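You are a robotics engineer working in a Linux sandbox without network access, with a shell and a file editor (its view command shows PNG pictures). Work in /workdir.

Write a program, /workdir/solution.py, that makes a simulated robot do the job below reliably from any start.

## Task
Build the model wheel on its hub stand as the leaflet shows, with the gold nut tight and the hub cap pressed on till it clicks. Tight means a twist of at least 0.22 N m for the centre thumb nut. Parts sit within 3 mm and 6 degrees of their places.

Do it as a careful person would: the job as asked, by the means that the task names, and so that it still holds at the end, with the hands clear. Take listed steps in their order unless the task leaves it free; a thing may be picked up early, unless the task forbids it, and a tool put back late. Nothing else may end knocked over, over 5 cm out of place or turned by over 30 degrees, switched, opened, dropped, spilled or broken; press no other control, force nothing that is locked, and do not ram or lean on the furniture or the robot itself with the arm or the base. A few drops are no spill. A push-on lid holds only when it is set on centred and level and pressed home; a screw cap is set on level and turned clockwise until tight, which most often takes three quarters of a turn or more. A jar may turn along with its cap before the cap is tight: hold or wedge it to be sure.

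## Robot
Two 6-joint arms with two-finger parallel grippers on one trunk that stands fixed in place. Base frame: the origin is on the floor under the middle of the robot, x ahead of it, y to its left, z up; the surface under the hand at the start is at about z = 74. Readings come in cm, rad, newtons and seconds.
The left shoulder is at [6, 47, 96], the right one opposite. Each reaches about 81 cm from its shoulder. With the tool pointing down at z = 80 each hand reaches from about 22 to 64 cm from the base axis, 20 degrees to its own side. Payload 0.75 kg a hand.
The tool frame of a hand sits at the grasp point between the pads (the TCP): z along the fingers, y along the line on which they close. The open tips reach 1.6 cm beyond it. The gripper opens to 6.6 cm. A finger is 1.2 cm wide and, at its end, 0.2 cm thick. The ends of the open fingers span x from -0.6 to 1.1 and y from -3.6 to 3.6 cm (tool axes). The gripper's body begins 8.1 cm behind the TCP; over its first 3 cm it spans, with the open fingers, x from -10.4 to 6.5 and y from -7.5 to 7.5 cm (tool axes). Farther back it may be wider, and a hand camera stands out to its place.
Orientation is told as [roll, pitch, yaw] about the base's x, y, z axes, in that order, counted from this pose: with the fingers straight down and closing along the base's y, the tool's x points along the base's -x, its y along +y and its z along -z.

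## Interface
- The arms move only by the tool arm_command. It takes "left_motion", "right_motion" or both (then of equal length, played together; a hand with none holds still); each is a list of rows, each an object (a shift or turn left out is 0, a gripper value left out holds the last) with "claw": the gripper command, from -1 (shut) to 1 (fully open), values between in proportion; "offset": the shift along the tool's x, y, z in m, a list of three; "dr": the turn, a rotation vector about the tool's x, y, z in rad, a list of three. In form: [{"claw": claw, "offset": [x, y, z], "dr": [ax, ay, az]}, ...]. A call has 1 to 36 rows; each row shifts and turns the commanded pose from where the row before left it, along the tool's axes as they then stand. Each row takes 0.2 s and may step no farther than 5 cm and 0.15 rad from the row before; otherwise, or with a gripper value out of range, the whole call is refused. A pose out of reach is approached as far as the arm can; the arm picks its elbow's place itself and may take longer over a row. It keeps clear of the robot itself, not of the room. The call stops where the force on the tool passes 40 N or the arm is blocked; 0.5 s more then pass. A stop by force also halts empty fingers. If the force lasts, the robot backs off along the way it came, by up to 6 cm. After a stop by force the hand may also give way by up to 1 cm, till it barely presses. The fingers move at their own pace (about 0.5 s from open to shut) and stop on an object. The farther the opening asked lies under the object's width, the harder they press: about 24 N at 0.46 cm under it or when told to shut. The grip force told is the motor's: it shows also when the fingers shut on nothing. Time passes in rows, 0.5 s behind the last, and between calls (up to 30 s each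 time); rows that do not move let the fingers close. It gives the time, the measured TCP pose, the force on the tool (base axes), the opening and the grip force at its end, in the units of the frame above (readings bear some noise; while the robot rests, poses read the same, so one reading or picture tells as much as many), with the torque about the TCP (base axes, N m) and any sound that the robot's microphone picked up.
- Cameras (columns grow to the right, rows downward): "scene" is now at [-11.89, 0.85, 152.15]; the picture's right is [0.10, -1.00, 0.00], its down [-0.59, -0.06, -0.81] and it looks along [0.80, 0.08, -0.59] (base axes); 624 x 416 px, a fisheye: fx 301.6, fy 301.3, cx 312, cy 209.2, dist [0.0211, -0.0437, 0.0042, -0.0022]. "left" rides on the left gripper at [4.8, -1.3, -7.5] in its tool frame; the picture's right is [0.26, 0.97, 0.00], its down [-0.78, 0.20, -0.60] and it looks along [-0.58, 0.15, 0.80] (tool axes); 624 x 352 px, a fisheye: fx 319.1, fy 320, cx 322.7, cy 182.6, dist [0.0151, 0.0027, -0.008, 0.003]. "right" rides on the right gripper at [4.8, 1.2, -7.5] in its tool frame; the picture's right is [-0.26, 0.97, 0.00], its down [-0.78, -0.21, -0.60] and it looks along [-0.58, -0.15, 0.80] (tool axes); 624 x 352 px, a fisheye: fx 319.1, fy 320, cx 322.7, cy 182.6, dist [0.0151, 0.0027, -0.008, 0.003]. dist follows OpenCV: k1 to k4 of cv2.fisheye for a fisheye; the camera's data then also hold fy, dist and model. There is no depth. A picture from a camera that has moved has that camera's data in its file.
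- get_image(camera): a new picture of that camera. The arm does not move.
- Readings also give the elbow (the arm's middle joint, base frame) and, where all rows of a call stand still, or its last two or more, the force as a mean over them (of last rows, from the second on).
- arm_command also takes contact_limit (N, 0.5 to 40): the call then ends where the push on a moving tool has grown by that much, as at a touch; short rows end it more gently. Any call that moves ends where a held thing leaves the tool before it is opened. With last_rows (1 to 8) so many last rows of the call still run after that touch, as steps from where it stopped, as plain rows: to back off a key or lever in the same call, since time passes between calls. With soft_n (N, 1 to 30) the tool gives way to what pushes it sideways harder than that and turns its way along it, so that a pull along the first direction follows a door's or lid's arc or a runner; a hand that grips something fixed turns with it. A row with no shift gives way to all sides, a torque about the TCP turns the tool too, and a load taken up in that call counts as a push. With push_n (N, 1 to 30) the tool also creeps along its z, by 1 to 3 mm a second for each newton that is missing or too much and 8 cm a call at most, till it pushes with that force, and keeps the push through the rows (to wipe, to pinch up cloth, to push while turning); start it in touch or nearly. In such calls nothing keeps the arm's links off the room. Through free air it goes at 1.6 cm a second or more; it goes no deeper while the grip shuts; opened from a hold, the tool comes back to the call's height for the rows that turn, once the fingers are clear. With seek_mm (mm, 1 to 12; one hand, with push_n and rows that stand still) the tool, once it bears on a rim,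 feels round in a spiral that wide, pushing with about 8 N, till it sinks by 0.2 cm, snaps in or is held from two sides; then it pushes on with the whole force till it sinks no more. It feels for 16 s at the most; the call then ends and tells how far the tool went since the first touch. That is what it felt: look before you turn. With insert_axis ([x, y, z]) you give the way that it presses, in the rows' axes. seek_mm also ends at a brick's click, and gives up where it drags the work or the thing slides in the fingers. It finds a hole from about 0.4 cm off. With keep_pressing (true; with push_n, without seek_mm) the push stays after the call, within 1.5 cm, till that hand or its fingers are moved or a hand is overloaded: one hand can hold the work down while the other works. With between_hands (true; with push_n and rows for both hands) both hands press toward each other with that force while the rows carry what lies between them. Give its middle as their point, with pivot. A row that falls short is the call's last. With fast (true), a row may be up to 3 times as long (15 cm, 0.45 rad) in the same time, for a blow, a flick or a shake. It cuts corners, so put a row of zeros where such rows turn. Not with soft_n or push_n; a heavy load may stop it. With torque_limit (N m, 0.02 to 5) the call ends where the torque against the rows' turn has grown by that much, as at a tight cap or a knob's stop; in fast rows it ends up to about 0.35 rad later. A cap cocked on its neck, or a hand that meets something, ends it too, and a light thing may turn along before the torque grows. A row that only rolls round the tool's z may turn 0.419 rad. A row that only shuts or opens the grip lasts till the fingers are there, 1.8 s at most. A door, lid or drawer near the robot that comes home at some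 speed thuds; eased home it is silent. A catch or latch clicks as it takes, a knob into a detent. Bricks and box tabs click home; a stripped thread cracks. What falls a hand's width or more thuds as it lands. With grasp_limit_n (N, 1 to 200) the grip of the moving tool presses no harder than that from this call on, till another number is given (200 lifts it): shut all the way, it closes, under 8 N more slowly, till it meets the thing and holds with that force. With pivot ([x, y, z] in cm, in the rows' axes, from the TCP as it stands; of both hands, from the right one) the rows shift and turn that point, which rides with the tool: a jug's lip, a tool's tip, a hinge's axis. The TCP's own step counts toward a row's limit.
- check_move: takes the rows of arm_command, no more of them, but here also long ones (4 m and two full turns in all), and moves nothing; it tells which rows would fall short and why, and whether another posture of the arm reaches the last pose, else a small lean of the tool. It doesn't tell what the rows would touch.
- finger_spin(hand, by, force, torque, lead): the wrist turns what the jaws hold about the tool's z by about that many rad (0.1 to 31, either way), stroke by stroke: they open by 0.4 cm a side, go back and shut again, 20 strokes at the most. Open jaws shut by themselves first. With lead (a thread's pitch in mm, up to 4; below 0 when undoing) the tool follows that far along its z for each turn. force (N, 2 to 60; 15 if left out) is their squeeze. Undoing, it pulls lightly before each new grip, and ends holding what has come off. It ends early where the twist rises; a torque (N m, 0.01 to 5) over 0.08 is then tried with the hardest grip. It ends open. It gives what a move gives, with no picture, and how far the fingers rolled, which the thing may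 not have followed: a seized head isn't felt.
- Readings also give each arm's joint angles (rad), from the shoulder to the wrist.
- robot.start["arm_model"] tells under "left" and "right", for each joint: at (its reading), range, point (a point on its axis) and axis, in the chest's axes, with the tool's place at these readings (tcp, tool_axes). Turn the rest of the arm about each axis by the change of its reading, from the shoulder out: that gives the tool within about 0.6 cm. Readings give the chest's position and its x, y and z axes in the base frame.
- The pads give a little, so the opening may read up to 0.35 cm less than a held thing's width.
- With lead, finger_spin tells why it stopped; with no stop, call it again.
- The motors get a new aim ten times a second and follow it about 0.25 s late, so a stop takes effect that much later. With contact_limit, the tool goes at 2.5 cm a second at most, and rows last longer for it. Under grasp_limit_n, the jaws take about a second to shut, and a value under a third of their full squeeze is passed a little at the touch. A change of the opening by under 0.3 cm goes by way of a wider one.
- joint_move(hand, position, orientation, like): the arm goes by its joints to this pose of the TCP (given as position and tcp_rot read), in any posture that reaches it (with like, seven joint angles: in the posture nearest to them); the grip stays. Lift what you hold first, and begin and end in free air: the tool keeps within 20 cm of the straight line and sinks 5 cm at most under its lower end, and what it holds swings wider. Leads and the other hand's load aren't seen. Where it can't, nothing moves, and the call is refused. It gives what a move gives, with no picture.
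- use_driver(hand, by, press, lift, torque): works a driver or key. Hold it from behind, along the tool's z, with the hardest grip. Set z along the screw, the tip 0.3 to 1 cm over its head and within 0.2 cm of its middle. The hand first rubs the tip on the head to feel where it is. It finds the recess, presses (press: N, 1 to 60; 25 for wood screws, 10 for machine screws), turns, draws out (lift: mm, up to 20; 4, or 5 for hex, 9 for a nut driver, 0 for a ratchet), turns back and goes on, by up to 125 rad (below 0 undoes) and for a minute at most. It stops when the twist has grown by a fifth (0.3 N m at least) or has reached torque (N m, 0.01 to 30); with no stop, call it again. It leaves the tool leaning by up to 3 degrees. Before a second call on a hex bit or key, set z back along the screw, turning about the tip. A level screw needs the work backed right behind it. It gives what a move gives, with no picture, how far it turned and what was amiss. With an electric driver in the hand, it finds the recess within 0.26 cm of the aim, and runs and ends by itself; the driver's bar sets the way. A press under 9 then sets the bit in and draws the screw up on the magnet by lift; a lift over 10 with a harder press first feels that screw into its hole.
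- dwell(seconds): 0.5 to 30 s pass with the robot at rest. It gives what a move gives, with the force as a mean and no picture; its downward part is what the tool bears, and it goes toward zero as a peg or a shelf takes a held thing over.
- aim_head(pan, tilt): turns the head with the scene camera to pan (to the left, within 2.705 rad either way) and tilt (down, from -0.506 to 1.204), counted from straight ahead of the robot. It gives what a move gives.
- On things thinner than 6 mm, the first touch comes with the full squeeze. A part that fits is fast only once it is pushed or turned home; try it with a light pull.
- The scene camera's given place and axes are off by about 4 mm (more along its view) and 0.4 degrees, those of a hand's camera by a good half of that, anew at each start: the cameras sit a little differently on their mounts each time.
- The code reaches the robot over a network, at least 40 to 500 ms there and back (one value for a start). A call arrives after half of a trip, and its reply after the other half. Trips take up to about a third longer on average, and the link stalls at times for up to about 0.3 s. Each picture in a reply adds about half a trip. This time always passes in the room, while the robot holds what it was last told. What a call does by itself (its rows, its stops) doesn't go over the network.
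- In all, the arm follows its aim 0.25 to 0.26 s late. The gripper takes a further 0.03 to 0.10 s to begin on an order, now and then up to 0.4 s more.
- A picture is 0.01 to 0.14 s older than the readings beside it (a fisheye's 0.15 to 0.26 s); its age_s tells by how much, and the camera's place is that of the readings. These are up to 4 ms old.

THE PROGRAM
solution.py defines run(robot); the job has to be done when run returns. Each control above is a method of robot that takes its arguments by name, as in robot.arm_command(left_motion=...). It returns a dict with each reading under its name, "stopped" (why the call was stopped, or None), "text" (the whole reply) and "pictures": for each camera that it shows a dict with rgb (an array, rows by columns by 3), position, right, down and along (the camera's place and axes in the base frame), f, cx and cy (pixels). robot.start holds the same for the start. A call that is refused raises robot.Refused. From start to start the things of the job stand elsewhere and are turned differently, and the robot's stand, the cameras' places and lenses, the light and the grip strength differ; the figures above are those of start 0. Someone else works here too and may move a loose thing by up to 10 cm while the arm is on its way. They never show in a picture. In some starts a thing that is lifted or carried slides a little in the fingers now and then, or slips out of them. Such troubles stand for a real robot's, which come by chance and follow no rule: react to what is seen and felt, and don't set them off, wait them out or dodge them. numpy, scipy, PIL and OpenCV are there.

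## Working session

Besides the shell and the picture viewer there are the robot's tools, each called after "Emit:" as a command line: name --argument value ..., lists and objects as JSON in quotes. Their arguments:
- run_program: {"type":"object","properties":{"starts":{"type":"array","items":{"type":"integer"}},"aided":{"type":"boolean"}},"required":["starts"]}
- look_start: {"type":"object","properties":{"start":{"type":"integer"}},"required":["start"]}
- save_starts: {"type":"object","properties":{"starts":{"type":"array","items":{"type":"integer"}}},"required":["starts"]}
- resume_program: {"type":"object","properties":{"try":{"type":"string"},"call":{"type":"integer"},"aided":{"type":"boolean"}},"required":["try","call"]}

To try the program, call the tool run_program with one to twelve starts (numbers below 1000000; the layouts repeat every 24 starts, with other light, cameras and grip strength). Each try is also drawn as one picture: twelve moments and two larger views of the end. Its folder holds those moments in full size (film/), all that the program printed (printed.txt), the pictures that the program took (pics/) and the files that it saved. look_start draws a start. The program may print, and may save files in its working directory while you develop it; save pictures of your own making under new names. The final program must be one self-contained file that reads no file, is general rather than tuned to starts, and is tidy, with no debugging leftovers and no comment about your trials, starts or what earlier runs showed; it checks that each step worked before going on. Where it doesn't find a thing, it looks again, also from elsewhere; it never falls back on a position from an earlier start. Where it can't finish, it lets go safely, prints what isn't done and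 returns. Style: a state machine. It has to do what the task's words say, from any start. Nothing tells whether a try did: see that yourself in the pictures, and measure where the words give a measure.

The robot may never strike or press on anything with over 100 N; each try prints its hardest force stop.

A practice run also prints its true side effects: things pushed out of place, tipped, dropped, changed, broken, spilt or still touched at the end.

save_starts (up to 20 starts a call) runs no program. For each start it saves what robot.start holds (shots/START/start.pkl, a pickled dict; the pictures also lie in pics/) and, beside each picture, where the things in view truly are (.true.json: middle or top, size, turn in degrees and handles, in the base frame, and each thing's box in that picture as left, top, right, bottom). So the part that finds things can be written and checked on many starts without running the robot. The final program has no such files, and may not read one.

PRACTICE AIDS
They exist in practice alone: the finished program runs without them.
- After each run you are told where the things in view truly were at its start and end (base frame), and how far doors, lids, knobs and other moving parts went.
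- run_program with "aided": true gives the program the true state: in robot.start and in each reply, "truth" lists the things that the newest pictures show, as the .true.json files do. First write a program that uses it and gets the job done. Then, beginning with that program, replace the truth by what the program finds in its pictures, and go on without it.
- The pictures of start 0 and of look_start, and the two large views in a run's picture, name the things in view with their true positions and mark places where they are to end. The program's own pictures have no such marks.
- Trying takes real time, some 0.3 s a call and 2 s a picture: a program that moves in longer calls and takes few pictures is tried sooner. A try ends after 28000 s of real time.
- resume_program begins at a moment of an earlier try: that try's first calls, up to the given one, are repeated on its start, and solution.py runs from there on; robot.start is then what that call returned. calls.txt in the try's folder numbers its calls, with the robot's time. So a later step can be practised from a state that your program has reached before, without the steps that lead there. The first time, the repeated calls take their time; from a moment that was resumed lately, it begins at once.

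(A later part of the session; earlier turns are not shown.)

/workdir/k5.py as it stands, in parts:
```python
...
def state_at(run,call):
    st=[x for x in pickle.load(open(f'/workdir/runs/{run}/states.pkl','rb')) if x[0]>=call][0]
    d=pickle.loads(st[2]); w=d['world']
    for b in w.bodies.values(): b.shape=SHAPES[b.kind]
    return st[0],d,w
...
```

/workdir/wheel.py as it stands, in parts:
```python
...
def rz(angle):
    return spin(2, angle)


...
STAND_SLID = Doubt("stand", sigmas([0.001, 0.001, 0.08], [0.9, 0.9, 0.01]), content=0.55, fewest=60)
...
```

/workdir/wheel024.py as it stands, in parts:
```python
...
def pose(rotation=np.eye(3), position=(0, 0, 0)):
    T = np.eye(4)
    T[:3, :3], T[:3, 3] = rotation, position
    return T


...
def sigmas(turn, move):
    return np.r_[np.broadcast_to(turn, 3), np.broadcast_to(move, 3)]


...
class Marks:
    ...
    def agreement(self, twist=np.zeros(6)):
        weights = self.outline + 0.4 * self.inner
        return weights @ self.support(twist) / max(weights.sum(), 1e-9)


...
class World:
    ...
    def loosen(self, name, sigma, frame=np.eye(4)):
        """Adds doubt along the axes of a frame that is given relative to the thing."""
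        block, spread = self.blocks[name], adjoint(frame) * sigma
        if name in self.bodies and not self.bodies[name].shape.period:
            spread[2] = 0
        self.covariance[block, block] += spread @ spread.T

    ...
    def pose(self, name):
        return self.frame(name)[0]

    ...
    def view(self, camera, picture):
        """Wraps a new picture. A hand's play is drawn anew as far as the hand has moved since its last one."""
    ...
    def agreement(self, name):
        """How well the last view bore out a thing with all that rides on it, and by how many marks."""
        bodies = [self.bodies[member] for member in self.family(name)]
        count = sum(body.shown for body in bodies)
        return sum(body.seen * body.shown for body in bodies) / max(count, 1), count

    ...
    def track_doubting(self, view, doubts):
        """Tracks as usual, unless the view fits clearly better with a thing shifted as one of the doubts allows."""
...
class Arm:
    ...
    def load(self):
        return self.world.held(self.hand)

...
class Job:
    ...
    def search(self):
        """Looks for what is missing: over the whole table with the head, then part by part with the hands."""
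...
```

```bash
cd /workdir && cat src/f_find.py
```

```text
# -------------------------------------------------------------------------------------------- finding

CELL = 0.25
CHART = np.stack(np.meshgrid(np.arange(10, 100, CELL), np.arange(-70, 70, CELL), indexing="ij"), -1)
# The circles (radius, height) by which the large parts are found; the others are found by their tone.
CIRCLES = dict(stand=((7.5, 1.12), (2.23, 2.13)), tyre=((7.15, 3.4), (9.0, 3.0)),
               rim=((6.8, 3.6), (2.22, 3.43), (7.6, 0.33)), disc=((4.6, 0.54), (2.38, 1.57), (1.28, 1.57)))
SMALL = {RED: ["caliper"], GOLD: ["nut"], BLUE: ["insert", "cap"], GREY: ["spacer"]}
TUMBLES = np.array([pose(R) for R in Rotation.random(2500, random_state=0).as_matrix()])
LEANS = np.array([twisted([x, y, 0, 0, 0, 0]) for ring in range(7) for x, y in polygon(0.16 * ring, max(6 * ring, 1))])

GOOD_MATCH, FAIR_MATCH = 0.65, 0.42

Sighting = namedtuple("Sighting", "score kind pose flat")


def chart(view, z):
    """The view's colours on a level plane, and which of them it really shows."""
    pixels = view.pixels(np.dstack([CHART, np.full(CHART.shape[:2], z)]))
    return view.colours(pixels), view.shows(pixels)


def correlate(field, reach, kernel):
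    steps = CELL * np.arange(-int(reach / CELL), int(reach / CELL) + 1)
    weights = kernel(*np.meshgrid(steps, steps, indexing="ij"))
    return cv2.filter2D(field.astype(np.float32), -1, weights.astype(np.float32), borderType=cv2.BORDER_CONSTANT)


def find_patch(field, reach, inside, outside, allowed=True):
    """The place and turn at which the field is highest over the inside of a pattern as against its outside."""
    best = -np.inf, None
    for yaw in np.radians(np.arange(-18, 19, 3)):
        def kernel(x, y):
            masks = [mask(x * np.cos(yaw) + y * np.sin(yaw), y * np.cos(yaw) - x * np.sin(yaw)) for mask in (inside, outside)]
            return masks[0] / masks[0].sum() - masks[1] / masks[1].sum()

        scores = np.where(allowed, correlate(field, reach, kernel), -np.inf)
        if scores.max() > best[0]:
            best = scores.max(), shift(*CHART.reshape(-1, 2)[scores.argmax()], TABLE_Z) @ rz(yaw)
    return best


def find_mat(view):
    def depth(x, y):
        return np.minimum(MAT_HALF[0] - abs(x), MAT_HALF[1] - abs(y))

    colours, shown = chart(view, MAT_Z)
    ahead = colours[shown & (depth(CHART[..., 0] - 48, CHART[..., 1]) > 0)]
    if len(ahead) < 1000:
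        return None
    view.white = np.median(ahead[ahead[:, 1] >= np.median(ahead[:, 1] / (ahead[:, 0] + 1)) * ahead[:, 0]], 0)
    score, T = find_patch(view.likeness(colours, GREEN) * shown, 48, lambda x, y: abs(depth(x, y) - 2) < 2,
                          lambda x, y: abs(depth(x, y) + 2) < 2)
    return T if score > 0.35 else None


def find_leaflet(world, view):
    """The middle of the line where the pale leaflet meets the table behind the mat."""
    colours, shown = chart(view, TABLE_Z)
    paleness = np.log((colours[..., 2] + 6) / (colours[..., 0] + 6))
    behind = apply(inverse(world.pose("mat")), np.dstack([CHART, np.zeros(shown.shape)]))[..., 0] - MAT_HALF[0]
    score, T = find_patch(paleness, 23, lambda x, y: (abs(x - 1.5) < 1.5) & (abs(y) < 21),
                          lambda x, y: (abs(x + 1.5) < 1.5) & (abs(y) < 21), shown & (abs(behind - 13) < 8))
    return T if score > 0.1 else None


def on_table(world, points):
    """Whether parts can lie at these points: near the mat, behind the table's front edge, before the leaflet."""
    fits = (world.over_mat(points) > -15) & (apply(inverse(world.pose("mat")), points)[..., 0] > -MAT_HALF[0] - 6.5)
    if world.leaflet is not None:
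        fits &= apply(inverse(world.leaflet), points)[..., 0] < -2.2
    return fits


def landings(world, view, shape, T, without):
    """The poses on the ray through a posed shape's middle at which it rests on something."""
    middle = apply(T, shape.middle)
    ray = (middle - view.eye) / (middle - view.eye)[2]
    rises = np.arange(0, 10, 0.2) + TABLE_Z - 0.4 - apply(T, shape.corners)[:, 2].min()
    poses = np.array([shift(*ray * rise) @ T for rise in rises])
    gap = gaps(world, poses, shape.probes, without, doubt=-0.3).min(1)
    touches = np.nonzero((gap[:-1] < -0.1) & (gap[1:] >= -0.1))[0]
    return [shift(*ray * -np.clip(gap[i + 1], -0.1, 0.2)) @ poses[i + 1] for i in touches[:2]]


def edge_directions(colours):
    """Edges as complex numbers that have twice their direction, and a size of up to 1."""
    dx, dy = [cv2.GaussianBlur(d, (0, 0), 0.8) for d in np.gradient(np.log(colours + 20), axis=(0, 1))]
    return np.sum((dx + 1j * dy) ** 2, 2) / (np.sum(dx * dx + dy * dy, 2) + 0.05 ** 2)


def facing_plane(view, point, steps):
    """A frame at the point whose z looks at the camera, and a grid of points across it."""
    frame = shift(*point) @ aligning(UP, unit(view.eye - point))
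    return frame, apply(frame, np.stack(np.meshgrid(steps, steps, [0.0], indexing="ij"), -1)[:, :, 0])


def spot_leaning(world, views, kind, point, reach, without):
    """Likely poses of a round part that has come to rest on or against something near a point."""
    view, shape, distance = views[-1], SHAPES[kind], norm(views[-1].eye - point)
    cell = min(CELL, shape.radius / 14)
    half = 16 * int((reach + shape.radius) / cell / 16 + 1)
    frame, plane = facing_plane(view, point, cell * np.arange(-half, half))

    def drawn(marks, scale=1.0):
        rays = [view.rays(pixels) @ frame[:3, :3] for pixels in (marks.pixels, marks.pixels + marks.normal)]
        at, beside = [(ray[:, 0] + 1j * ray[:, 1]) / -ray[:, 2] * scale * distance / cell for ray in rays]
        image, cells = np.zeros(plane.shape[:2], np.complex64), np.clip(np.round([at.real, at.imag]) + half, 0, 2 * half - 1)
        np.add.at(image, tuple(cells.astype(int)), np.exp(2j * np.angle(beside - at)) * marks.trust * marks.circular())
        return image

    pixels = view.pixels(plane)
    colours, shown = view.colours(pixels), view.shows(pixels) & on_table(world, view.meets(pixels, MAT_Z + 1))
    known = sum(abs(drawn(Marks(view, other, T, spacing=1))) for other, T in world.solids(["mat", *without]))
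    weights = shown * maximum_filter(view.likeness(colours, shape.tone), 5) * np.where(maximum_filter(known, 3) > 0, 0.5, 1)
    spectrum = fft2(gaussian_filter(edge_directions(colours) * weights, 1.0))
    within, options = norm(plane - point) < reach, []
    for T in shift(*point) @ LEANS @ shift(*-shape.middle):
        marks = Marks(view, shape, T, spacing=2, masked=False)
        for scale in 1 + np.array([-2.5, 0, 2.5]) / distance:
            image = drawn(marks, scale)
            curved = image - abs(image) * image.sum() / max(abs(image).sum(), 1)  # blind to straight edges
            scores = within * fftshift(ifft2(spectrum * fft2(curved).conj()).real) / (abs(curved).sum() + 0.1 * abs(image).sum() + 5)
            turn = aligning(point - view.eye, plane.reshape(-1, 3)[scores.argmax()] - view.eye)
            options.append((scores.max(), turned_about(view.eye, turn, shift(*(point - view.eye) * (1 / scale - 1)) @ T)))
    found, tried = [], []
    for score, T in sorted(options, key=lambda option: -option[0]):
        novel = all(angle_between(T[:3, 2], other[:3, 2]) > 0.25 or norm((T - other)[:2, 3]) > 3 for other in tried)
        if score > 0.1 and len(tried) < 6 and novel:
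            tried.append(T)
            starts = [T] + [landing for landing in landings(world, view, shape, T, without) if abs(landing - T)[2, 3] < 3.5]
            found.append(fit_turns(world, views, kind, starts, sigmas(0.08, 0.6), without))
    return found


def spot_large(world, view, kind):
    """Likely places of a large round part, the best first: flat on the table, or else leaning on another."""
    total = 0
    for radius, z in CIRCLES[kind]:
        def kernel(x, y, wave):
            ring = np.exp(-0.5 * ((np.hypot(x, y) - radius) / 0.25) ** 2)
            return ring / ring.sum() * wave(2 * np.arctan2(y, x))

        colours, shown = chart(view, MAT_Z + z)
        field = edge_directions(colours) * shown / len(CIRCLES[kind])
        for part, wave in ((field.real, np.cos), (field.imag, np.sin)):
            total = total + correlate(part, radius + 1, partial(kernel, wave=wave))
    peaks = (total >= maximum_filter(total, 13)) & (total > 0.12)
    points, scores = at_height(CHART[peaks], MAT_Z), total[peaks]
    free, supports = on_table(world, points), [name for name, body in world.bodies.items() if body.kind in CIRCLES]
    for name in supports:
        free &= norm((points - world.pose(name)[:3, 3])[:, :2]) > 0.7 * world.bodies[name].shape.radius
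    found = [fit_flat(world, [view], kind, shift(*points[i]), 0.5, []) for i in np.argsort(-scores * free)[:min(4, free.sum())]]
    for name in supports:
        body, point = world.bodies[name], world.middle(name) + UP
        if body.parent == "mat" and body.sure and view.shows(view.pixels(point)) and all(s.score < GOOD_MATCH for s in found):
            found += spot_leaning(world, [view], kind, point, 0.8 * (body.shape.radius + SHAPES[kind].radius), [])
    return sorted(found, key=lambda sighting: -sighting.score)


def tone_field(world, view, tone, explained):
    """How well each pixel fits a tone, apart from the fingers and the things named."""
    mask = view.covered.copy()
    for name in explained:
        if world.bodies[name].shape.tone == tone:
            mask |= view.silhouette(world.bodies[name].shape, world.pose(name))
    return (view.likeness(view.image, tone) * (1 - cv2.dilate(mask, np.ones((3, 3), np.uint8)))).astype(np.float32)


def match_outlines(view, field, shape, point, turns, reach):
    """For each turn of the shape, how well its outline can cover a blob near the point, and its pose there."""
    cell, half = shape.radius / 9, 14
    frame, plane = facing_plane(view, point, cell * np.arange(-half - int(reach / cell), half + int(reach / cell) + 1))
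    windows = np.lib.stride_tricks.sliding_window_view(sample(field, view.pixels(plane)), (2 * half + 1,) * 2)
    windows, centres = windows.reshape(-1, (2 * half + 1) ** 2), plane[half:-half, half:-half].reshape(-1, 3)
    masks = np.zeros((len(turns), 2 * half + 1, 2 * half + 1), np.uint8)
    for lump in shape.lumps:
        flat = apply(turns, lump - shape.middle) @ frame[:3, [1, 0]]
        for mask, corners in zip(masks, (16 * (0.96 * flat / cell + half)).astype(np.int32)):
            cv2.fillConvexPoly(mask, cv2.convexHull(corners), 1, shift=4)
    borders = (maximum_filter(masks, (1, 11, 11)) - masks).reshape(len(turns), -1).astype(np.float32)
    masks = masks.reshape(len(turns), -1).astype(np.float32)
    scores = masks @ windows.T / (masks.sum(1, keepdims=True) + borders @ windows.T)
    poses = turns @ shift(*-shape.middle)
    poses[:, :3, 3] += centres[scores.argmax(1)]
    return scores.max(1), poses


def upright_turns(shape):
    return rz(np.arange(0, max(shape.period, 0.1), PI / 18))


def spot_small(world, view, tone):
    """Likely places of the small parts of one tone that the model doesn't have yet, the best first."""
    field = tone_field(world, view, tone, set(world.bodies) - {"mat"})
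    pixels = np.stack(np.meshgrid(*[np.arange(n) for n in view.size]), -1)
    field *= on_table(world, view.meets(pixels, MAT_Z))
    scale = view.focal[0] / (view.eye[2] - MAT_Z)
    found = []
    for _ in range(14):
        smooth = cv2.GaussianBlur(field, (0, 0), 0.45 * scale)
        pixel = pixels.reshape(-1, 2)[smooth.argmax()]
        if smooth.max() < 0.25:
            break
        options = []
        for kind in SMALL[tone]:
            shape = SHAPES[kind]
            level, leaning = upright_turns(shape), TUMBLES[TUMBLES[:, 2, 2] > 0.7][:360 if shape.period > PI else 30]
            scores, poses = match_outlines(view, field, shape, view.meets(pixel, MAT_Z + 0.5), np.r_[level, leaning], shape.radius)
            scores[len(level):] -= 0.07
            options += [Sighting(scores.max(), kind, T, False) for T in landings(world, view, shape, poses[scores.argmax()], [])[:1]]
        if options:
            found.append(max(options, key=lambda sighting: sighting.score))
            field *= 1 - cv2.dilate(view.silhouette(SHAPES[found[-1].kind], found[-1].pose), np.ones((3, 3), np.uint8))
        cv2.circle(field, pixel.tolist(), int(0.6 * scale) + 1, 0, -1)
    return sorted([s for s in found if s.score > 0.25], key=lambda sighting: -sighting.score)


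def spot_on_wheel(world, view):
    """Likely places of a spacer that lies on the wheel, where its tone doesn't set it off."""
    top = apply(world.pose("stand"), 5.5 * UP)
    found = spot_leaning(world, [view], "spacer", top, WHEEL_RADIUS, []) if view.shows(view.pixels(top)) else []
    return [sighting for sighting in found if sighting.score > 0.55 and sighting.pose[2, 2] > 0.88]


def unlikeliness(world, shape, T, without):
    """A penalty for a pose at which a thing would float, stick in something, fall over or be upside down."""
    points = np.r_[shape.corners, shape.probes]
    gap = gaps(world, T[None], points, without, doubt=0)[0]
    feet = apply(T, points[gap < max(gap.min(), 0) + 0.3])[:, :2].astype(np.float32)
    overhang = -cv2.pointPolygonTest(cv2.convexHull(feet), apply(T, shape.middle)[:2].tolist(), True)
    misfit = max(gap.min() - 0.3, -2 * (gap.min() + 0.25))
    return 0.1 * (np.clip(overhang - 0.3, 0, 1) + np.clip(misfit, 0, 1.5) + 0.5 * (T[2, 2] < 0.5))


def refine(world, views, kind, T, sigma, without, flat=False):
    """Fits a part to the edges in all the views, each of which may be a little off."""
    shape, count, others = SHAPES[kind], len(views), world.solids(["mat", *without])
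    about_middle = adjoint(shift(*shape.middle)) * sigma
    slop = np.kron(np.diag([1.0] * count + [0.0]), np.diag(sigmas(0.012, 0.17) ** 2))
    fit = Fit([T] * (count + 1), np.kron(np.ones((count + 1, count + 1)), about_middle @ about_middle.T) + slop)

    def marks():
        return {k: m for k, view in enumerate(views) for m in [Marks(view, shape, fit.posed(k), others)] if len(m) >= FEWEST_MARKS}

    for step in (fit.capture, fit.finish):
        found = marks()
        if found:
            step(found)
    scores = [m.scan(3).agreement() if kind in CIRCLES else m.scan(3).likelihood(fit.posed(k)) for k, m in marks().items()]
    T = fit.posed(count)
    return Sighting(np.mean(scores or [0.0]) - unlikeliness(world, shape, T, without), kind, T, flat)


def tab_brightness(view, T, yaws):
    """For each turn of a stand, how much brighter than its surroundings the top of the caliper's tab looks."""
    grid = np.stack(np.meshgrid([-0.55, -0.1, 0.1, 0.55], np.arange(-1.2, 1.3, 0.15)), -1).reshape(-1, 2)
    inside = np.all(abs(grid) < [0.25, 0.78], 1)
    pixels = view.pixels(apply(T @ rz(yaws + TAB_ANGLE), at_height(grid + [TAB_RADIUS, 0], 2.17)))
    brightness = np.log(view.colours(pixels).sum(-1) + 30)
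    return (brightness[:, inside].mean(1) - brightness[:, ~inside].mean(1)) * view.shows(pixels).all(1)


def fit_turns(world, views, kind, starts, sigma, without, flat=False):
    """The best fit of a round part from several rough poses; a spoked part is tried at its likeliest turns."""
    shape, others = SHAPES[kind], world.solids(["mat", *without])

    def turn_score(turned):
        marks = [Marks(view, shape, turned, others) for view in views]
        return sum(np.sum((m.scan(5).match(np.zeros(len(m)), 3.0)[1] - 0.3)[~m.circular()]) for m in marks if len(m))

    if shape.period:
        turns = sorted(rz(np.arange(0, shape.period, PI / 45)), key=lambda turn: turn_score(starts[0] @ turn))
        starts = [T @ turn for T in starts for turn in turns[-3:]]
    found = [refine(world, views, kind, T, sigma, without, flat) for T in starts]
    return max(found, key=lambda sighting: turn_score(sighting.pose) if flat else sighting.score)


def fit_flat(world, views, kind, T, doubt, without):
    """Fits a large part that lies about flat near a rough place: first its circles, then its turn, then its lean."""
    shape = SHAPES[kind]
    T = shift(*T[:2, 3], MAT_Z if world.over_mat(T[:3, 3]) > -shape.radius / 2 else TABLE_Z)
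    level = sigmas([0.003, 0.003, 0.0], [doubt, doubt, 0.02])
    best = refine(world, views, kind, T, level, without, True)
    if kind == "stand":
        yaws = np.arange(0, 2 * PI, 0.01)
        scores = sum(tab_brightness(view, refine(world, [view], kind, best.pose, level, without).pose, yaws) for view in views)
        return refine(world, views, kind, best.pose @ rz(yaws[scores.argmax()]), level / 3, without, True)
    if shape.period:
        best = fit_turns(world, views, kind, [best.pose], sigmas([0.003, 0.003, 0.04], [0.15, 0.15, 0.02]), without, True)
    leaning = refine(world, views, kind, best.pose, sigmas([0.6 / shape.radius] * 2 + [0.02], [doubt, doubt, 0.5]), without)
    return leaning if leaning.score > best.score + 0.06 else best


def fit_large(world, views, name):
    """Tries a large part near its place, lying flat and, if that fits poorly, as it is believed to lie and at any lean."""
    kind, T, without = world.bodies[name].kind, world.pose(name), [name]
    found = [fit_flat(world, views, kind, T, 0.6, without)]
    if kind != "stand" and found[0].score < GOOD_MATCH:
        found.append(fit_turns(world, views, kind, [T], sigmas(0.06, 0.6), without))
        found += spot_leaning(world, views, kind, world.middle(name), 4.0, without)
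    return max(found, key=lambda sighting: sighting.score + 0.06 * sighting.flat)


def plain(world, sighting):
    """Whether a sighting leaves no doubt: a good match of a part that lies flat, away from the mat's edge."""
    shape = SHAPES[sighting.kind]
    return sighting.flat and sighting.score > GOOD_MATCH and abs(world.over_mat(sighting.pose[:3, 3])) > min(shape.radius, 3)


def overturned(shape):
    """The pose in its own frame at which a shape's main lump fills the same room upside down."""
    return shift(z=shape.lumps[0][:, 2].max()) @ rx(PI)


def fit_small(world, views, name):
    """Tries the small parts of a thing's tone near its place, lying flat and, if that fits poorly, in every way."""
    view, body, point, without = views[-1], world.bodies[name], world.middle(name), [name]
    kinds = SMALL[body.shape.tone]
    explained = [other for other in world.bodies if world.bodies[other].sure and other not in ("mat", name)]
    field = tone_field(world, view, body.shape.tone, explained)
    found = [Sighting(0.0, kinds[0], shift(*point), False)]

    def attempt(kind, turns, count, sigma, flat, reach=2.0):
        shape = SHAPES[kind]
        scores, poses = match_outlines(view, field, shape, point, turns, reach)
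        for _ in range(count):
            i = scores.argmax()
            if scores[i] < 0.2:
                break
            for T in landings(world, view, shape, poses[i], without):
                found.append(refine(world, views, kind, T, sigma, without, flat))
            alike = angle_between(poses[:, :3, 2], poses[i, :3, 2]) < 0.35
            if shape.period > PI:
                alike &= angle_between(poses[:, :3, 0], poses[i, :3, 0]) < 0.45
            scores[alike] = 0

    def best():
        return max(found, key=lambda sighting: sighting.score + 0.04 * sighting.flat)

    for kind in kinds:
        attempt(kind, upright_turns(SHAPES[kind]), 4, sigmas([0.003, 0.003, 0.15], [0.3, 0.3, 0.02]), True)
    if "cap" in kinds:
        attempt("cap", rx(np.array([PI])), 1, sigmas(0.1, 0.3), False)
    if not plain(world, best()):
        found.append(refine(world, views, body.kind, world.pose(name), sigmas(0.1, 0.3), without))
        for kind in kinds:
            irregular = SHAPES[kind].period > PI
            turns = TUMBLES if irregular else TUMBLES[:250]
            leaning, toppled = turns[:, 2, 2] > 0.65, turns[:, 2, 2] > (0 if kind in ("spacer", "nut") else -1)
            attempt(kind, turns[leaning], 6 if irregular else 3, sigmas(0.15, 0.3), False)
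            attempt(kind, turns[toppled & ~leaning], 8 if irregular else 4, sigmas(0.15, 0.3), False, 4.0)
        _, kind, T, _ = best()
        for start in [T] if kind in ("spacer", "nut") else [T, T @ overturned(SHAPES[kind])]:
            found.append(refine(world, views, kind, start, sigmas(0.1, 0.2), without))
    return best()


def recognise(world, views, name):
    """Works out from close views what lies where a thing is believed to be, and how it lies."""
    for view in views:
        view.pose = world.camera_frame(view)[0]
    sighting = (fit_large if world.bodies[name].kind in CIRCLES else fit_small)(world, views, name)
    if sighting.kind == "nut" and sighting.pose[:3, 2] @ world.pose(name)[:3, 2] < -0.5:  # both its faces look alike
        return sighting._replace(pose=sighting.pose @ overturned(SHAPES["nut"]))
    return sighting
```

```bash
cd /workdir && cat dv.py k5.py; cat runs/023_start99/pics/379_right.json; cat devlog.py
```

```text
import os
os.environ.setdefault('OPENBLAS_NUM_THREADS','1')
import pickle, time, sys
from wheel import *
np.set_printoptions(precision=2,suppress=True,linewidth=200)
KIND={'brake disc':'disc','brake caliper':'caliper','wheel rim':'rim','model tyre':'tyre','spacer collar':'spacer','spoke insert':'insert','centre thumb nut':'nut','hub cap':'cap','hub stand':'stand','wheel board':'mat'}
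def load(run): return pickle.load(open(f'/workdir/runs/{run}/log.pkl','rb'))
def truth_poses(truth):
    out={};k=0
    for t in truth:
        if t['name'] not in KIND: continue
        kind=name=KIND[t['name']]
        if kind=='insert': name=f'insert{k}'; k+=1
        out[name]=(kind,shift(*t['centre'])@rz(np.radians(t['yaw']+(90 if kind=='mat' else 0)))@shift(z=-t['size'][2]/2),t['tilt'])
    return out
def overlay(view,solids,sc=2,flip=True,text=None):
    im=cv2.resize(view.image[:,:,::-1].astype(np.uint8),None,fx=sc,fy=sc,interpolation=cv2.INTER_CUBIC)
    c,_=cv2.findContours(cv2.resize(view.covered,None,fx=sc,fy=sc),cv2.RETR_LIST,cv2.CHAIN_APPROX_NONE); cv2.drawContours(im,c,-1,(255,0,255),1)
    for k,(sh,T) in enumerate(solids):
        m=Marks(view,sh,T,[s for j,s in enumerate(solids) if j!=k])
        if not len(m): continue
        for p,s in zip((m.pixels+.5)*sc-.5,m.scan(3).support()): cv2.circle(im,(int(p[0]*16),int(p[1]*16)),12,(0,255,255) if s>0.4 else (0,0,255),-1,shift=4)
    if flip and view.camera!='scene': im=im[::-1,::-1].copy()
    if text: cv2.putText(im,text,(5,18),0,0.6,(0,255,255),2)
    return im
def sheet(ims,cols,name='a'):
    ims=list(ims); H=max(i.shape[0] for i in ims); W=max(i.shape[1] for i in ims); ims=[cv2.copyMakeBorder(i,0,H-i.shape[0],0,W-i.shape[1],0) for i in ims]
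    while len(ims)%cols: ims.append(ims[0]*0)
    cv2.imwrite(f'/workdir/v/{name}.png',np.vstack([np.hstack(ims[k:k+cols]) for k in range(0,len(ims),cols)]))
def merged(*truths):
    out=[]
    for tr in truths:
        for t in tr:
            if 'centre' in t and not any(o['name']==t['name'] and (t['name']!='spoke insert' or norm(np.subtract(o['centre'],t['centre']))<1.2) for o in out): out.append(t)
    return out
def noted(run):
    L=load(run); out={}
    for i,c,P,white,_,tool,op,B in pickle.load(open(f'/workdir/runs/{run}/notes.pkl','rb')):
        v=View(c,L[i][2]['pictures'][c],white); v.pose=P
        if tool is not None: v.cover_fingers(tool,op)
        v.B=B; v.tool=tool; v.truth=L[i][2].get('truth'); out[i]=v
    return out
def show(run,ids,sc=1.5,cols=2,marks=True,name='a'):
    V=noted(run); sheet([overlay(V[i],[(SHAPES[k],T) for k,T,_,_ in V[i].B.values()] if marks else [],sc,text=str(i)) for i in ids],cols,name)
def crop(v,solids,point,half=80,sc=3,text=None,gamma=0.7):
    img=v.image; v.image=np.clip((img/255)**gamma*255,0,255); vv=v.image; v.image=img
    im=cv2.resize(vv[:,:,::-1].astype(np.uint8),None,fx=sc,fy=sc,interpolation=cv2.INTER_CUBIC)
    for k,(sh,T) in enumerate(solids):
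        m=Marks(v,sh,T,[s for j,s in enumerate(solids) if j!=k],spacing=5)
        if not len(m): continue
        for p,s in zip((m.pixels+.5)*sc-.5,m.scan(3).support()): cv2.circle(im,(int(p[0]*16),int(p[1]*16)),14,(0,255,0) if s>0.4 else (0,0,255),-1,shift=4)
    c=((v.pixels(point)+.5)*sc).astype(int); H=half*sc; im=cv2.copyMakeBorder(im,H,H,H,H,0); c=np.clip(c,0,v.size*sc); im=im[c[1]:c[1]+2*H,c[0]:c[0]+2*H]
    if v.camera!='scene': im=im[::-1,::-1].copy()
    if text: cv2.putText(im,text,(5,18),0,0.6,(0,255,255),2)
    return im
def plot(x,y,c=None,size=(330,330),text=''):
    im=np.full((size[1],size[0],3),255,np.uint8); x,y=np.asarray(x,float),np.asarray(y,float)
    (x0,x1),(y0,y1)=np.percentile(x,[0.3,99.7]),np.percentile(y,[0.3,99.7]); fx=lambda v:int(10+(v-x0)/(x1-x0+1e-9)*(size[0]-20)); fy=lambda v:int(size[1]-10-(v-y0)/(y1-y0+1e-9)*(size[1]-40))
    cv2.line(im,(fx(0),0),(fx(0),size[1]),(200,200,200)); cv2.line(im,(0,fy(0)),(size[0],fy(0)),(200,200,200))
    for k in range(len(x)): cv2.circle(im,(fx(x[k]),fy(y[k])),1,(0,0,0) if c is None else [(255,0,0),(0,0,255),(0,160,0),(0,160,200)][int(c[k])],-1)
    cv2.putText(im,'%s x %.3g..%.3g y %.3g..%.3g'%(text,x0,x1,y0,y1),(3,14),0,0.42,(0,0,0),1); cv2.rectangle(im,(0,0),size,(0,0,0)); return im
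from dv import *
import wheel
def state_at(run,call):
    st=[x for x in pickle.load(open(f'/workdir/runs/{run}/states.pkl','rb')) if x[0]>=call][0]
    d=pickle.loads(st[2]); w=d['world']
    for b in w.bodies.values(): b.shape=SHAPES[b.kind]
    return st[0],d,w
def rep(s): return '%.2f %s tilt %.0f%s'%(s.score,apply(s.pose,SHAPES[s.kind].middle),np.degrees(angle_between(s.pose[:3,2],UP)),' flat' if s.flat else '')
def views_from(run,call,n):
    L=load(run)
    for i in range(call,len(L)):
        if L[i][0]=='get_image' and n>0:
            n-=1; _,d,w=[state_at(run,x[0]) for x in pickle.load(open(f'/workdir/runs/{run}/states.pkl','rb')) if x[0]<i][-1]
            c=L[i][1]['camera']; w.read(L[i-1][2]); v=w.view(c,L[i][2]['pictures'][c]); w.track(v); yield i,w,v,L[i][2]['truth']
if __name__=='__main__':
    run,call,kind,n=sys.argv[1],int(sys.argv[2]),sys.argv[3],int(sys.argv[4]); ims=[]
    for i,w,v,tr in views_from(run,call,n):
        f=spot_leaning(w,[v],kind,w.middle('stand')+UP,0.8*(8.6+SHAPES[kind].radius),[]); print(i,v.camera,[rep(s) for s in f])
        z=v.camera=='scene'; im=crop(v,[(SHAPES[kind],max(f,key=lambda s:s.score).pose)] if f else [],w.middle('stand'),52 if z else 156,6 if z else 2,text=str(i)); ims.append(cv2.resize(im,(416,416),interpolation=cv2.INTER_AREA))
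    sheet(ims,3)
{"position": [35.46, -11.44, 101.4], "right": [-0.3466, 0.9378, -0.0207], "down": [0.712, 0.2774, 0.6451], "along": [0.6106, 0.2088, -0.7638], "f": 319.1, "cx": 322.7, "cy": 182.6, "fy": 320.0, "dist": [0.0151, 0.0027, -0.008, 0.003], "model": "fisheye", "age_s": 0.183}import pickle, numpy as np
class Logged:
    """wraps the robot, keeps every call"""
    def __init__(s,robot):
        s.rb=robot; s.start=robot.start; s.Refused=robot.Refused; s.log=[('start',{},robot.start)]; s.truth={}; s.t=0; s.notes=[]
    def __getattr__(s,name):
        def call(**kw):
            r=getattr(s.rb,name)(**kw); s.log.append((name,kw,r)); s.t=r.get('time_s',s.t); return r
        return call
    def save(s): pickle.dump(s.log,open('log.pkl','wb')); pickle.dump(s.notes,open('notes.pkl','wb'))
```

```bash
cd /workdir && cat > s1.py <<'E'
from k5 import *
import json
from PIL import Image
def pic(run,n):
    import glob
    f=glob.glob(f'runs/{run}/pics/{n:03d}_*.png')[0]; d=json.load(open(f[:-3]+'json')); d['rgb']=np.asarray(Image.open(f).convert('RGB')); return f.split('_')[-1][:-4],d
if __name__=='__main__':
    sts=pickle.load(open('runs/024_start99/states.pkl','rb')); print([(a,b) for a,b,_ in sts])
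    call=[a for a,b,_ in sts if b=='prepare'][-3]
    for n in (377,379):
      for dy in range(-16,6,2):
        _,d,w=state_at('024_start99',call)
        w.bodies['stand'].local=w.bodies['stand'].local@rz(np.radians(dy))
        c,p=pic('023_start99',n); w.openings[c]=6.6 if n>378 else 4.7
        w.loosen('stand',sigmas([0,0,0.04],[0.15,0.15,0])); w.loosen('rim',sigmas([0,0,0.025],0))
        v=w.view(c,p); w.track_doubting(v,[STAND_SLID]); yaw=lambda n:np.degrees(np.arctan2(*w.pose(n)[1::-1,0]))
        print(n,dy,'stand %.1f rim %.1f'%(yaw('stand'),yaw('rim')),w.pose('stand')[:2,3],'%.2f/%d'%w.agreement('stand'),{k:'%.2f/%d'%(b.seen,b.shown) for k,b in w.bodies.items() if k in d['built']+['stand']})
E
python s1.py
```

```text
[(0, 'search'), (10, 'prepare'), (16, 'search'), (21, 'prepare'), (30, 'fit'), (50, 'prepare'), (60, 'fit'), (94, 'prepare'), (103, 'fit'), (124, 'prepare'), (132, 'fit'), (147, 'prepare'), (155, 'fit'), (162, 'fit'), (180, 'prepare'), (189, 'fit'), (206, 'prepare'), (214, 'fit'), (225, 'screw'), (311, 'screw'), (327, 'prepare'), (336, 'fit'), (350, 'prepare'), (359, 'fit'), (367, 'fit')]
377 -16 stand -105.0 rim 113.7 [46.18 -9.55] 0.50/875 {'stand': '0.48/30', 'tyre': '0.61/204', 'rim': '0.53/424', 'caliper 5': '0.00/0', 'spacer 13': '0.06/135', 'disc': '0.81/82'}
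377 -14 stand -104.2 rim 113.8 [46.18 -9.55] 0.50/876 {'stand': '0.49/30', 'tyre': '0.60/200', 'rim': '0.53/425', 'caliper 5': '0.00/0', 'spacer 13': '0.06/139', 'disc': '0.82/82'}
377 -12 stand -102.0 rim 115.9 [46.18 -9.55] 0.54/873 {'stand': '0.48/32', 'tyre': '0.61/201', 'rim': '0.61/429', 'caliper 5': '0.00/0', 'spacer 13': '0.07/129', 'disc': '0.80/82'}
377 -10 stand -101.5 rim 115.9 [46.18 -9.55] 0.54/867 {'stand': '0.51/30', 'tyre': '0.61/199', 'rim': '0.61/428', 'caliper 5': '0.00/0', 'spacer 13': '0.07/125', 'disc': '0.78/85'}
377 -8 stand -101.2 rim 115.9 [46.18 -9.55] 0.54/862 {'stand': '0.51/30', 'tyre': '0.60/195', 'rim': '0.61/427', 'caliper 5': '0.00/0', 'spacer 13': '0.06/127', 'disc': '0.79/83'}
377 -6 stand -100.4 rim 115.9 [46.18 -9.55] 0.54/862 {'stand': '0.51/30', 'tyre': '0.61/199', 'rim': '0.60/425', 'caliper 5': '0.00/0', 'spacer 13': '0.06/127', 'disc': '0.81/81'}
377 -4 stand -98.0 rim 118.1 [46.18 -9.55] 0.51/867 {'stand': '0.55/28', 'tyre': '0.61/200', 'rim': '0.55/429', 'caliper 5': '0.00/0', 'spacer 13': '0.05/129', 'disc': '0.83/81'}
377 -2 stand -93.0 rim 124.9 [46.18 -9.55] 0.45/872 {'stand': '0.51/31', 'tyre': '0.60/199', 'rim': '0.46/426', 'caliper 5': '0.00/0', 'spacer 13': '0.07/136', 'disc': '0.71/80'}
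377 0 stand -90.6 rim 127.0 [46.18 -9.54] 0.45/868 {'stand': '0.51/28', 'tyre': '0.59/199', 'rim': '0.46/434', 'caliper 5': '0.00/0', 'spacer 13': '0.06/128', 'disc': '0.68/79'}
377 2 stand -88.6 rim 129.5 [46.18 -9.55] 0.43/885 {'stand': '0.53/31', 'tyre': '0.59/198', 'rim': '0.44/431', 'caliper 5': '0.00/10', 'spacer 13': '0.07/136', 'disc': '0.62/79'}
377 4 stand -87.7 rim 130.1 [46.18 -9.55] 0.43/891 {'stand': '0.55/30', 'tyre': '0.59/198', 'rim': '0.44/432', 'caliper 5': '0.00/13', 'spacer 13': '0.07/139', 'disc': '0.61/79'}
379 -16 stand -103.1 rim 116.0 [46.18 -9.48] 0.66/1214 {'stand': '0.79/22', 'tyre': '0.62/394', 'rim': '0.79/556', 'caliper 5': '0.47/44', 'spacer 13': '0.15/87', 'disc': '0.63/111'}
379 -14 stand -103.1 rim 116.0 [46.18 -9.45] 0.65/1216 {'stand': '0.72/22', 'tyre': '0.60/395', 'rim': '0.79/557', 'caliper 5': '0.46/42', 'spacer 13': '0.15/90', 'disc': '0.62/110'}
379 -12 stand -100.1 rim 116.0 [46.18 -9.48] 0.66/1201 {'stand': '0.67/23', 'tyre': '0.60/389', 'rim': '0.79/553', 'caliper 5': '0.59/46', 'spacer 13': '0.16/87', 'disc': '0.65/103'}
379 -10 stand -99.9 rim 116.0 [46.18 -9.47] 0.66/1209 {'stand': '0.71/22', 'tyre': '0.61/392', 'rim': '0.79/556', 'caliper 5': '0.54/45', 'spacer 13': '0.16/84', 'disc': '0.63/110'}
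379 -8 stand -99.6 rim 116.1 [46.18 -9.48] 0.66/1212 {'stand': '0.70/22', 'tyre': '0.61/397', 'rim': '0.79/553', 'caliper 5': '0.60/49', 'spacer 13': '0.15/87', 'disc': '0.61/104'}
379 -6 stand -99.3 rim 116.1 [46.18 -9.47] 0.66/1213 {'stand': '0.71/22', 'tyre': '0.61/395', 'rim': '0.79/554', 'caliper 5': '0.63/49', 'spacer 13': '0.15/86', 'disc': '0.60/107'}
379 -4 stand -99.4 rim 116.0 [46.18 -9.47] 0.66/1222 {'stand': '0.70/22', 'tyre': '0.62/396', 'rim': '0.79/558', 'caliper 5': '0.60/50', 'spacer 13': '0.14/88', 'disc': '0.61/108'}
379 -2 stand -91.4 rim 126.7 [46.19 -9.46] 0.59/1207 {'stand': '0.68/21', 'tyre': '0.61/388', 'rim': '0.67/563', 'caliper 5': '0.41/43', 'spacer 13': '0.13/86', 'disc': '0.49/106'}
379 0 stand -89.4 rim 127.7 [46.19 -9.44] 0.58/1219 {'stand': '0.69/21', 'tyre': '0.61/394', 'rim': '0.67/561', 'caliper 5': '0.40/45', 'spacer 13': '0.14/87', 'disc': '0.47/111'}
379 2 stand -88.9 rim 127.7 [46.19 -9.46] 0.59/1221 {'stand': '0.71/22', 'tyre': '0.62/400', 'rim': '0.67/566', 'caliper 5': '0.37/42', 'spacer 13': '0.13/85', 'disc': '0.46/106'}
379 4 stand -87.2 rim 129.8 [46.19 -9.46] 0.59/1217 {'stand': '0.71/22', 'tyre': '0.62/395', 'rim': '0.66/560', 'caliper 5': '0.37/46', 'spacer 13': '0.11/83', 'disc': '0.49/111'}
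```

```bash
cd /workdir && python - <<'E'
import glob,re
for f in sorted(glob.glob('runs/0*/dev.txt')):
    if int(f[5:8])<13: continue
    seq=[];out=[]
    for l in open(f):
        m=re.search(r'twist (\S+) turn (\S+) w (\S+)',l)
        if m: seq.append(tuple(map(float,m.groups())))
        elif ' tighten ' in l and seq:
            out.append(' '.join('%d'%(100*s[0]) for s in seq)+' [%.0f]'%(57.3*(seq[0][1]-seq[-1][1]))); seq=[]
    if out:
        y=[l for l in open(f) if 'accept' in l and ('insert' in l)]
        print(f[5:-8],' | '.join(out))
E
grep -h "was tightened" runs/02[3]*/printed.txt runs/016*/printed.txt | awk '{printf "%s ",$10}'; awk '$1>=300 && $1<=337 {printf "%s:%s:%s ", $1,$2,substr($4,1,3)}' runs/023_start99/calls.txt
```

```text
014_start48 14 21 28 35 [12]
014_start49 30 35 [2]
014_start50 14 22 25 36 [13]
014_start51 19 31 [5]
014_start52 15 22 29 34 [11]
014_start53 26 32 [3]
014_start54 15 21 11 11 [16] | 15 13 10 [12] | 6 -2 -1 1 12 12 8 -2 -7 15 17 [56] | 26 17 16 [7] | 6 2 3 26 27 27 22 24 15 7 2 12 [42] | 23 26 18 [8] | 3 -5 12 15 19 16 26 17 16 20 2 7 [51] | 19 16 13 [12] | 10 0 -4 13 31 [21]
014_start55 12 19 32 [10]
014_start56 15 19 29 29 28 27 [17]
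014_start57 19 32 [5]
014_start58 24 34 [3]
014_start59 20 22 [5] | 19 18 [6] | 18 15 [6] | 12 6 [6] | 11 6 0 22 24 22 18 12 11 5 7 17 [49] | 32 [0]
015_start60 23 31 35 38 49 [11]
015_start61 37 40 42 43 46 [11]
015_start62 29 34 38 45 [8]
015_start63 19 29 26 40 47 [11]
015_start64 28 34 37 46 [9]
015_start65 19 27 34 36 42 48 [14]
015_start67 31 50 [2]
015_start68 36 50 [2]
015_start69 5 6 15 18 22 36 37 46 [20]
015_start71 22 22 30 33 37 44 [14] | 39 44 [3]
015_start78 20 38 38 36 [9]
015_start83 19 28 28 32 39 42 45 [17]
019_start204 30 45 [2]
019_start205 19 22 35 38 42 48 [14]
019_start206 19 32 29 41 44 [11]
019_start207 34 41 50 [5]
019_start209 35 37 48 [6]
019_start210 19 17 14 11 21 29 36 41 35 34 34 26 35 39 47 [42]
019_start213 11 15 19 24 28 [12] | 25 23 18 14 [10] | 16 30 44 [5]
019_start214 27 31 39 41 31 [12]
019_start215 27 31 35 40 46 [11]
021_start208 19 26 28 32 34 48 [14]
024_start99 27 31 34 36 50 [11]
0.47 0.52 0.44 0.53 0.50 0.51 0.53 0.45 0.46 0.45 0.51 0.50 0.36 0.46 0.47 0.53 0.45 0.36 0.46 0.44 300:599.0:arm 301:608.7:arm 302:609.8:arm 303:610.9:arm 304:618.6:arm 305:618.8:get 306:621.1:arm 307:622.6:arm 308:623.7:arm 309:625.5:arm 310:626.5:arm 311:627.6:arm 312:629.2:arm 313:632.3:arm 314:632.5:get 315:634.9:arm 316:636.3:arm 317:637.9:arm 318:639.3:arm 319:640.8:arm 320:642.2:arm 321:643.7:arm 322:645.1:arm 323:646.6:arm 324:648.0:arm 325:649.5:arm 326:651.1:arm 327:652.6:arm 328:653.6:arm 329:655.5:arm 330:655.6:get 331:657.8:arm 332:657.9:get 333:661.9:arm 334:662.0:get 335:664.0:arm 336:665.7:arm 337:667.4:arm 
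```

```bash
cd /workdir && python - <<'E'
import glob,re
from collections import defaultdict,Counter
S=defaultdict(Counter); ex=defaultdict(list)
for f in sorted(glob.glob('runs/0*/dev.txt')):
    if int(f[5:8])<10: continue
    n=0;sw=[]
    for l in open(f):
        p=l.split()
        if len(p)<4 or p[0].startswith('#'): continue
        if p[2]=='look' and ' off ' in l: last=l.split(' off ')[1].split(' w ')[0]
        if p[2]=='fit': n+=1; kind=p[3]; sw.append(last)
        elif p[2] in('release','press') and n:
            S[kind][n]+=1
            if n>1 and kind in ('disc','spacer','rim'): ex[kind].append((f[5:-8],sw))
            n=0;sw=[]
        elif p[2] in('pick','recover') and n: S[kind]['x']+=1; ex[kind].append((f[5:-8],'FAIL',sw)); n=0;sw=[]
for k in S: print(k,dict(S[k]))
for k in ex:
    print(k)
    for e in ex[k]: print('  ',re.sub(' +',' ',str(e)).replace("'",''))
E
sed -n '/^SHAPES/,/^$/p' src/a_base.py | head -60
```

```text
disc {1: 60, 2: 7, 'x': 1}
caliper {1: 53, 'x': 2, 3: 6, 2: 5}
rim {1: 55, 2: 5, 3: 2, 4: 1}
tyre {1: 56, 2: 7}
spacer {1: 52, 'x': 8, 2: 7}
nut {'x': 4, 1: 50, 2: 3}
insert++ {1: 3}
insert {1: 181, 'x': 7, 2: 22, 3: 12, 5: 2, 4: 1}
insert+ {1: 4, 'x': 2}
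insert+++ {1: 4}
insert++++ {1: 4}
cap {1: 38, 'x': 6, 2: 3}
insert+++++ {1: 1}
nut
   (010_start0, FAIL, [[ 0.01 -0.08 1.11] 0])
   (010_start11, FAIL, [[-0.02 -0.05 1.16] 0])
   (010_start6, FAIL, [[-0.04 -0.03 1.09] 1])
   (010_start6, FAIL, [[ 0.05 -0.04 0.59] 0])
spacer
   (010_start10, FAIL, [[0.07 0.08 2.8 ] 2])
   (014_start50, [[0.02 0.18 3.25] 2, [-0.01 -0.22 0.09] 1])
   (014_start51, [[0.26 0.1 3.1 ] 16, [0.27 0.05 0.07] 0])
   (014_start52, FAIL, [[0.21 0.14 3.32] 0, [ 0.02 -0.06 2.8 ] 43])
   (015_start61, FAIL, [[0.17 0.11 3.2 ] 4, [-0.14 -0.09 2.82] 39])
   (018_start196, FAIL, [[0.08 0.02 3.03] 12, [-0.12 -0.07 2.51] 21])
   (018_start200, [[-0.14 0.02 2.96] 1, [-0.09 0.02 -0.11] 1])
   (019_start205, FAIL, [[0.14 0.08 3.05] 15, [-0.1 -0.23 2.26] 12])
   (019_start205, [[0.16 0.15 3.15] 0, [ 0.1 0.06 -0.05] 1])
   (019_start206, [[ 0.09 -0.02 3.12] 0, [ 0.14 -0.02 0.04] 1])
   (019_start213, [[0.18 0.16 3.16] 0, [ 0.17 -0.02 -0. ] 0])
   (019_start214, FAIL, [[ 0.15 -0.1 2.73] 24, [ 0.14 -0.13 2.76] 24])
   (022_start211, FAIL, [[0.11 0.08 3.16] 9])
   (024_start107, [[-0.11 0.01 3.09] 0, [-0.06 -0.02 0.03] 0])
   (024_start99, FAIL, [[0.11 0. 3.16] 1, [0.47 0.25 2.84] 48])
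insert+
   (010_start11, FAIL, [[0.07 0.01 1.86] 2])
   (010_start8, FAIL, [[ 0.17 -0.03 2.09] 17])
insert
   (010_start11, FAIL, [[ 0.33 -0.06 1.29] 4])
   (012_start37, FAIL, [[ 0.51 -0.06 0.9 ] 1])
   (012_start37, FAIL, [[ 0.67 -0.25 1.06] 1])
   (014_start55, FAIL, [[0.04 0. 0.41] 1])
   (019_start207, FAIL, [[ 1.08 -0.55 3.03] 3, [ 1.08 -0.55 3.03] 3])
   (019_start210, FAIL, [[ 1.05 -0.11 3.2 ] 3])
   (019_start210, FAIL, [[ 1.08 -0.15 3.27] 2])
cap
   (010_start9, FAIL, [[-0.18 0.04 0.94] 1])
   (010_start9, FAIL, [[-0.12 0.04 0.89] 1])
   (010_start9, FAIL, [[0.04 0.03 0.78] 5])
   (010_start9, FAIL, [[-0.29 0.13 0.96] 1])
   (010_start9, FAIL, [[-0.06 -0.04 0.9 ] 1])
   (010_start9, FAIL, [[-0.03 0.19 0.9 ] 6])
caliper
   (012_start46, FAIL, [[-0.13 0.05 1.15] 1])
   (012_start46, FAIL, [[-0.16 0.1 1.08] 1])
rim
   (014_start53, [[0.01 0.01 0.99] 4, [-0.01 -0.01 0.12] 1])
   (014_start55, [[-0.12 0.03 0.86] 1, [-0.09 0.04 0.01] 1])
   (015_start61, [[-0.17 0.04 1.11] 3, [-0.15 0.08 0.94] 1, [-0.01 -0.05 0.07] 1])
   (015_start67, [[-0.16 0.09 1.19] 4, [-0.04 0.01 0.17] 3])
   (015_start71, [[-0.09 0. 0.98] 1, [-0.06 -0.02 0.1 ] 0])
   (018_start198, [[-0.07 0.05 0.93] 1, [-0.08 0.05 0.95] 1, [-0.03 -0.03 0.06] 1])
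   (019_start210, [[-0.25 0.17 1.04] 2, [-0.06 -0.01 0.08] 1])
   (019_start213, [[-0.02 0.06 1.03] 3, [-0.04 0.02 0.99] 2, [0.04 0.05 1.02] 2, [-0.39 0.1 0.04] 1])
disc
   (014_start54, [[ 0.02 -0.26 1.54] 14, [ 0.07 -0.02 0. ] 0])
   (014_start57, [[0.22 0.1 2.8 ] 0, [0.06 0.07 0.12] 3])
   (015_start61, [[0.07 0.04 0.97] 0, [ 0. -0.02 0.11] 0])
   (015_start62, [[0.06 0.02 2.28] 12, [ 0.01 -0.03 0.04] 0])
   (015_start69, [[-0.11 -0.16 1.06] 9, [ 0.01 -0.05 0.23] 5])
   (015_start71, [[0.21 0.11 2.8 ] 1, [ 0.01 -0.02 0.06] 1])
   (015_start83, FAIL, [[ 0.09 -0. 2.38] 11, [ 0.06 -0.2 1.13] 10, [ 0.06 -0.14 1.77] 20])
   (018_start200, [[0.13 0.09 2.5 ] 2, [ 0. -0.01 0.06] 0])
SHAPES = make_shapes()
LEAFLET = Shape(ANY, 5.0).block((rectangle(0, 15, -24, 24), 0), (rectangle(4, 15, -24, 24), 27)).done()
```

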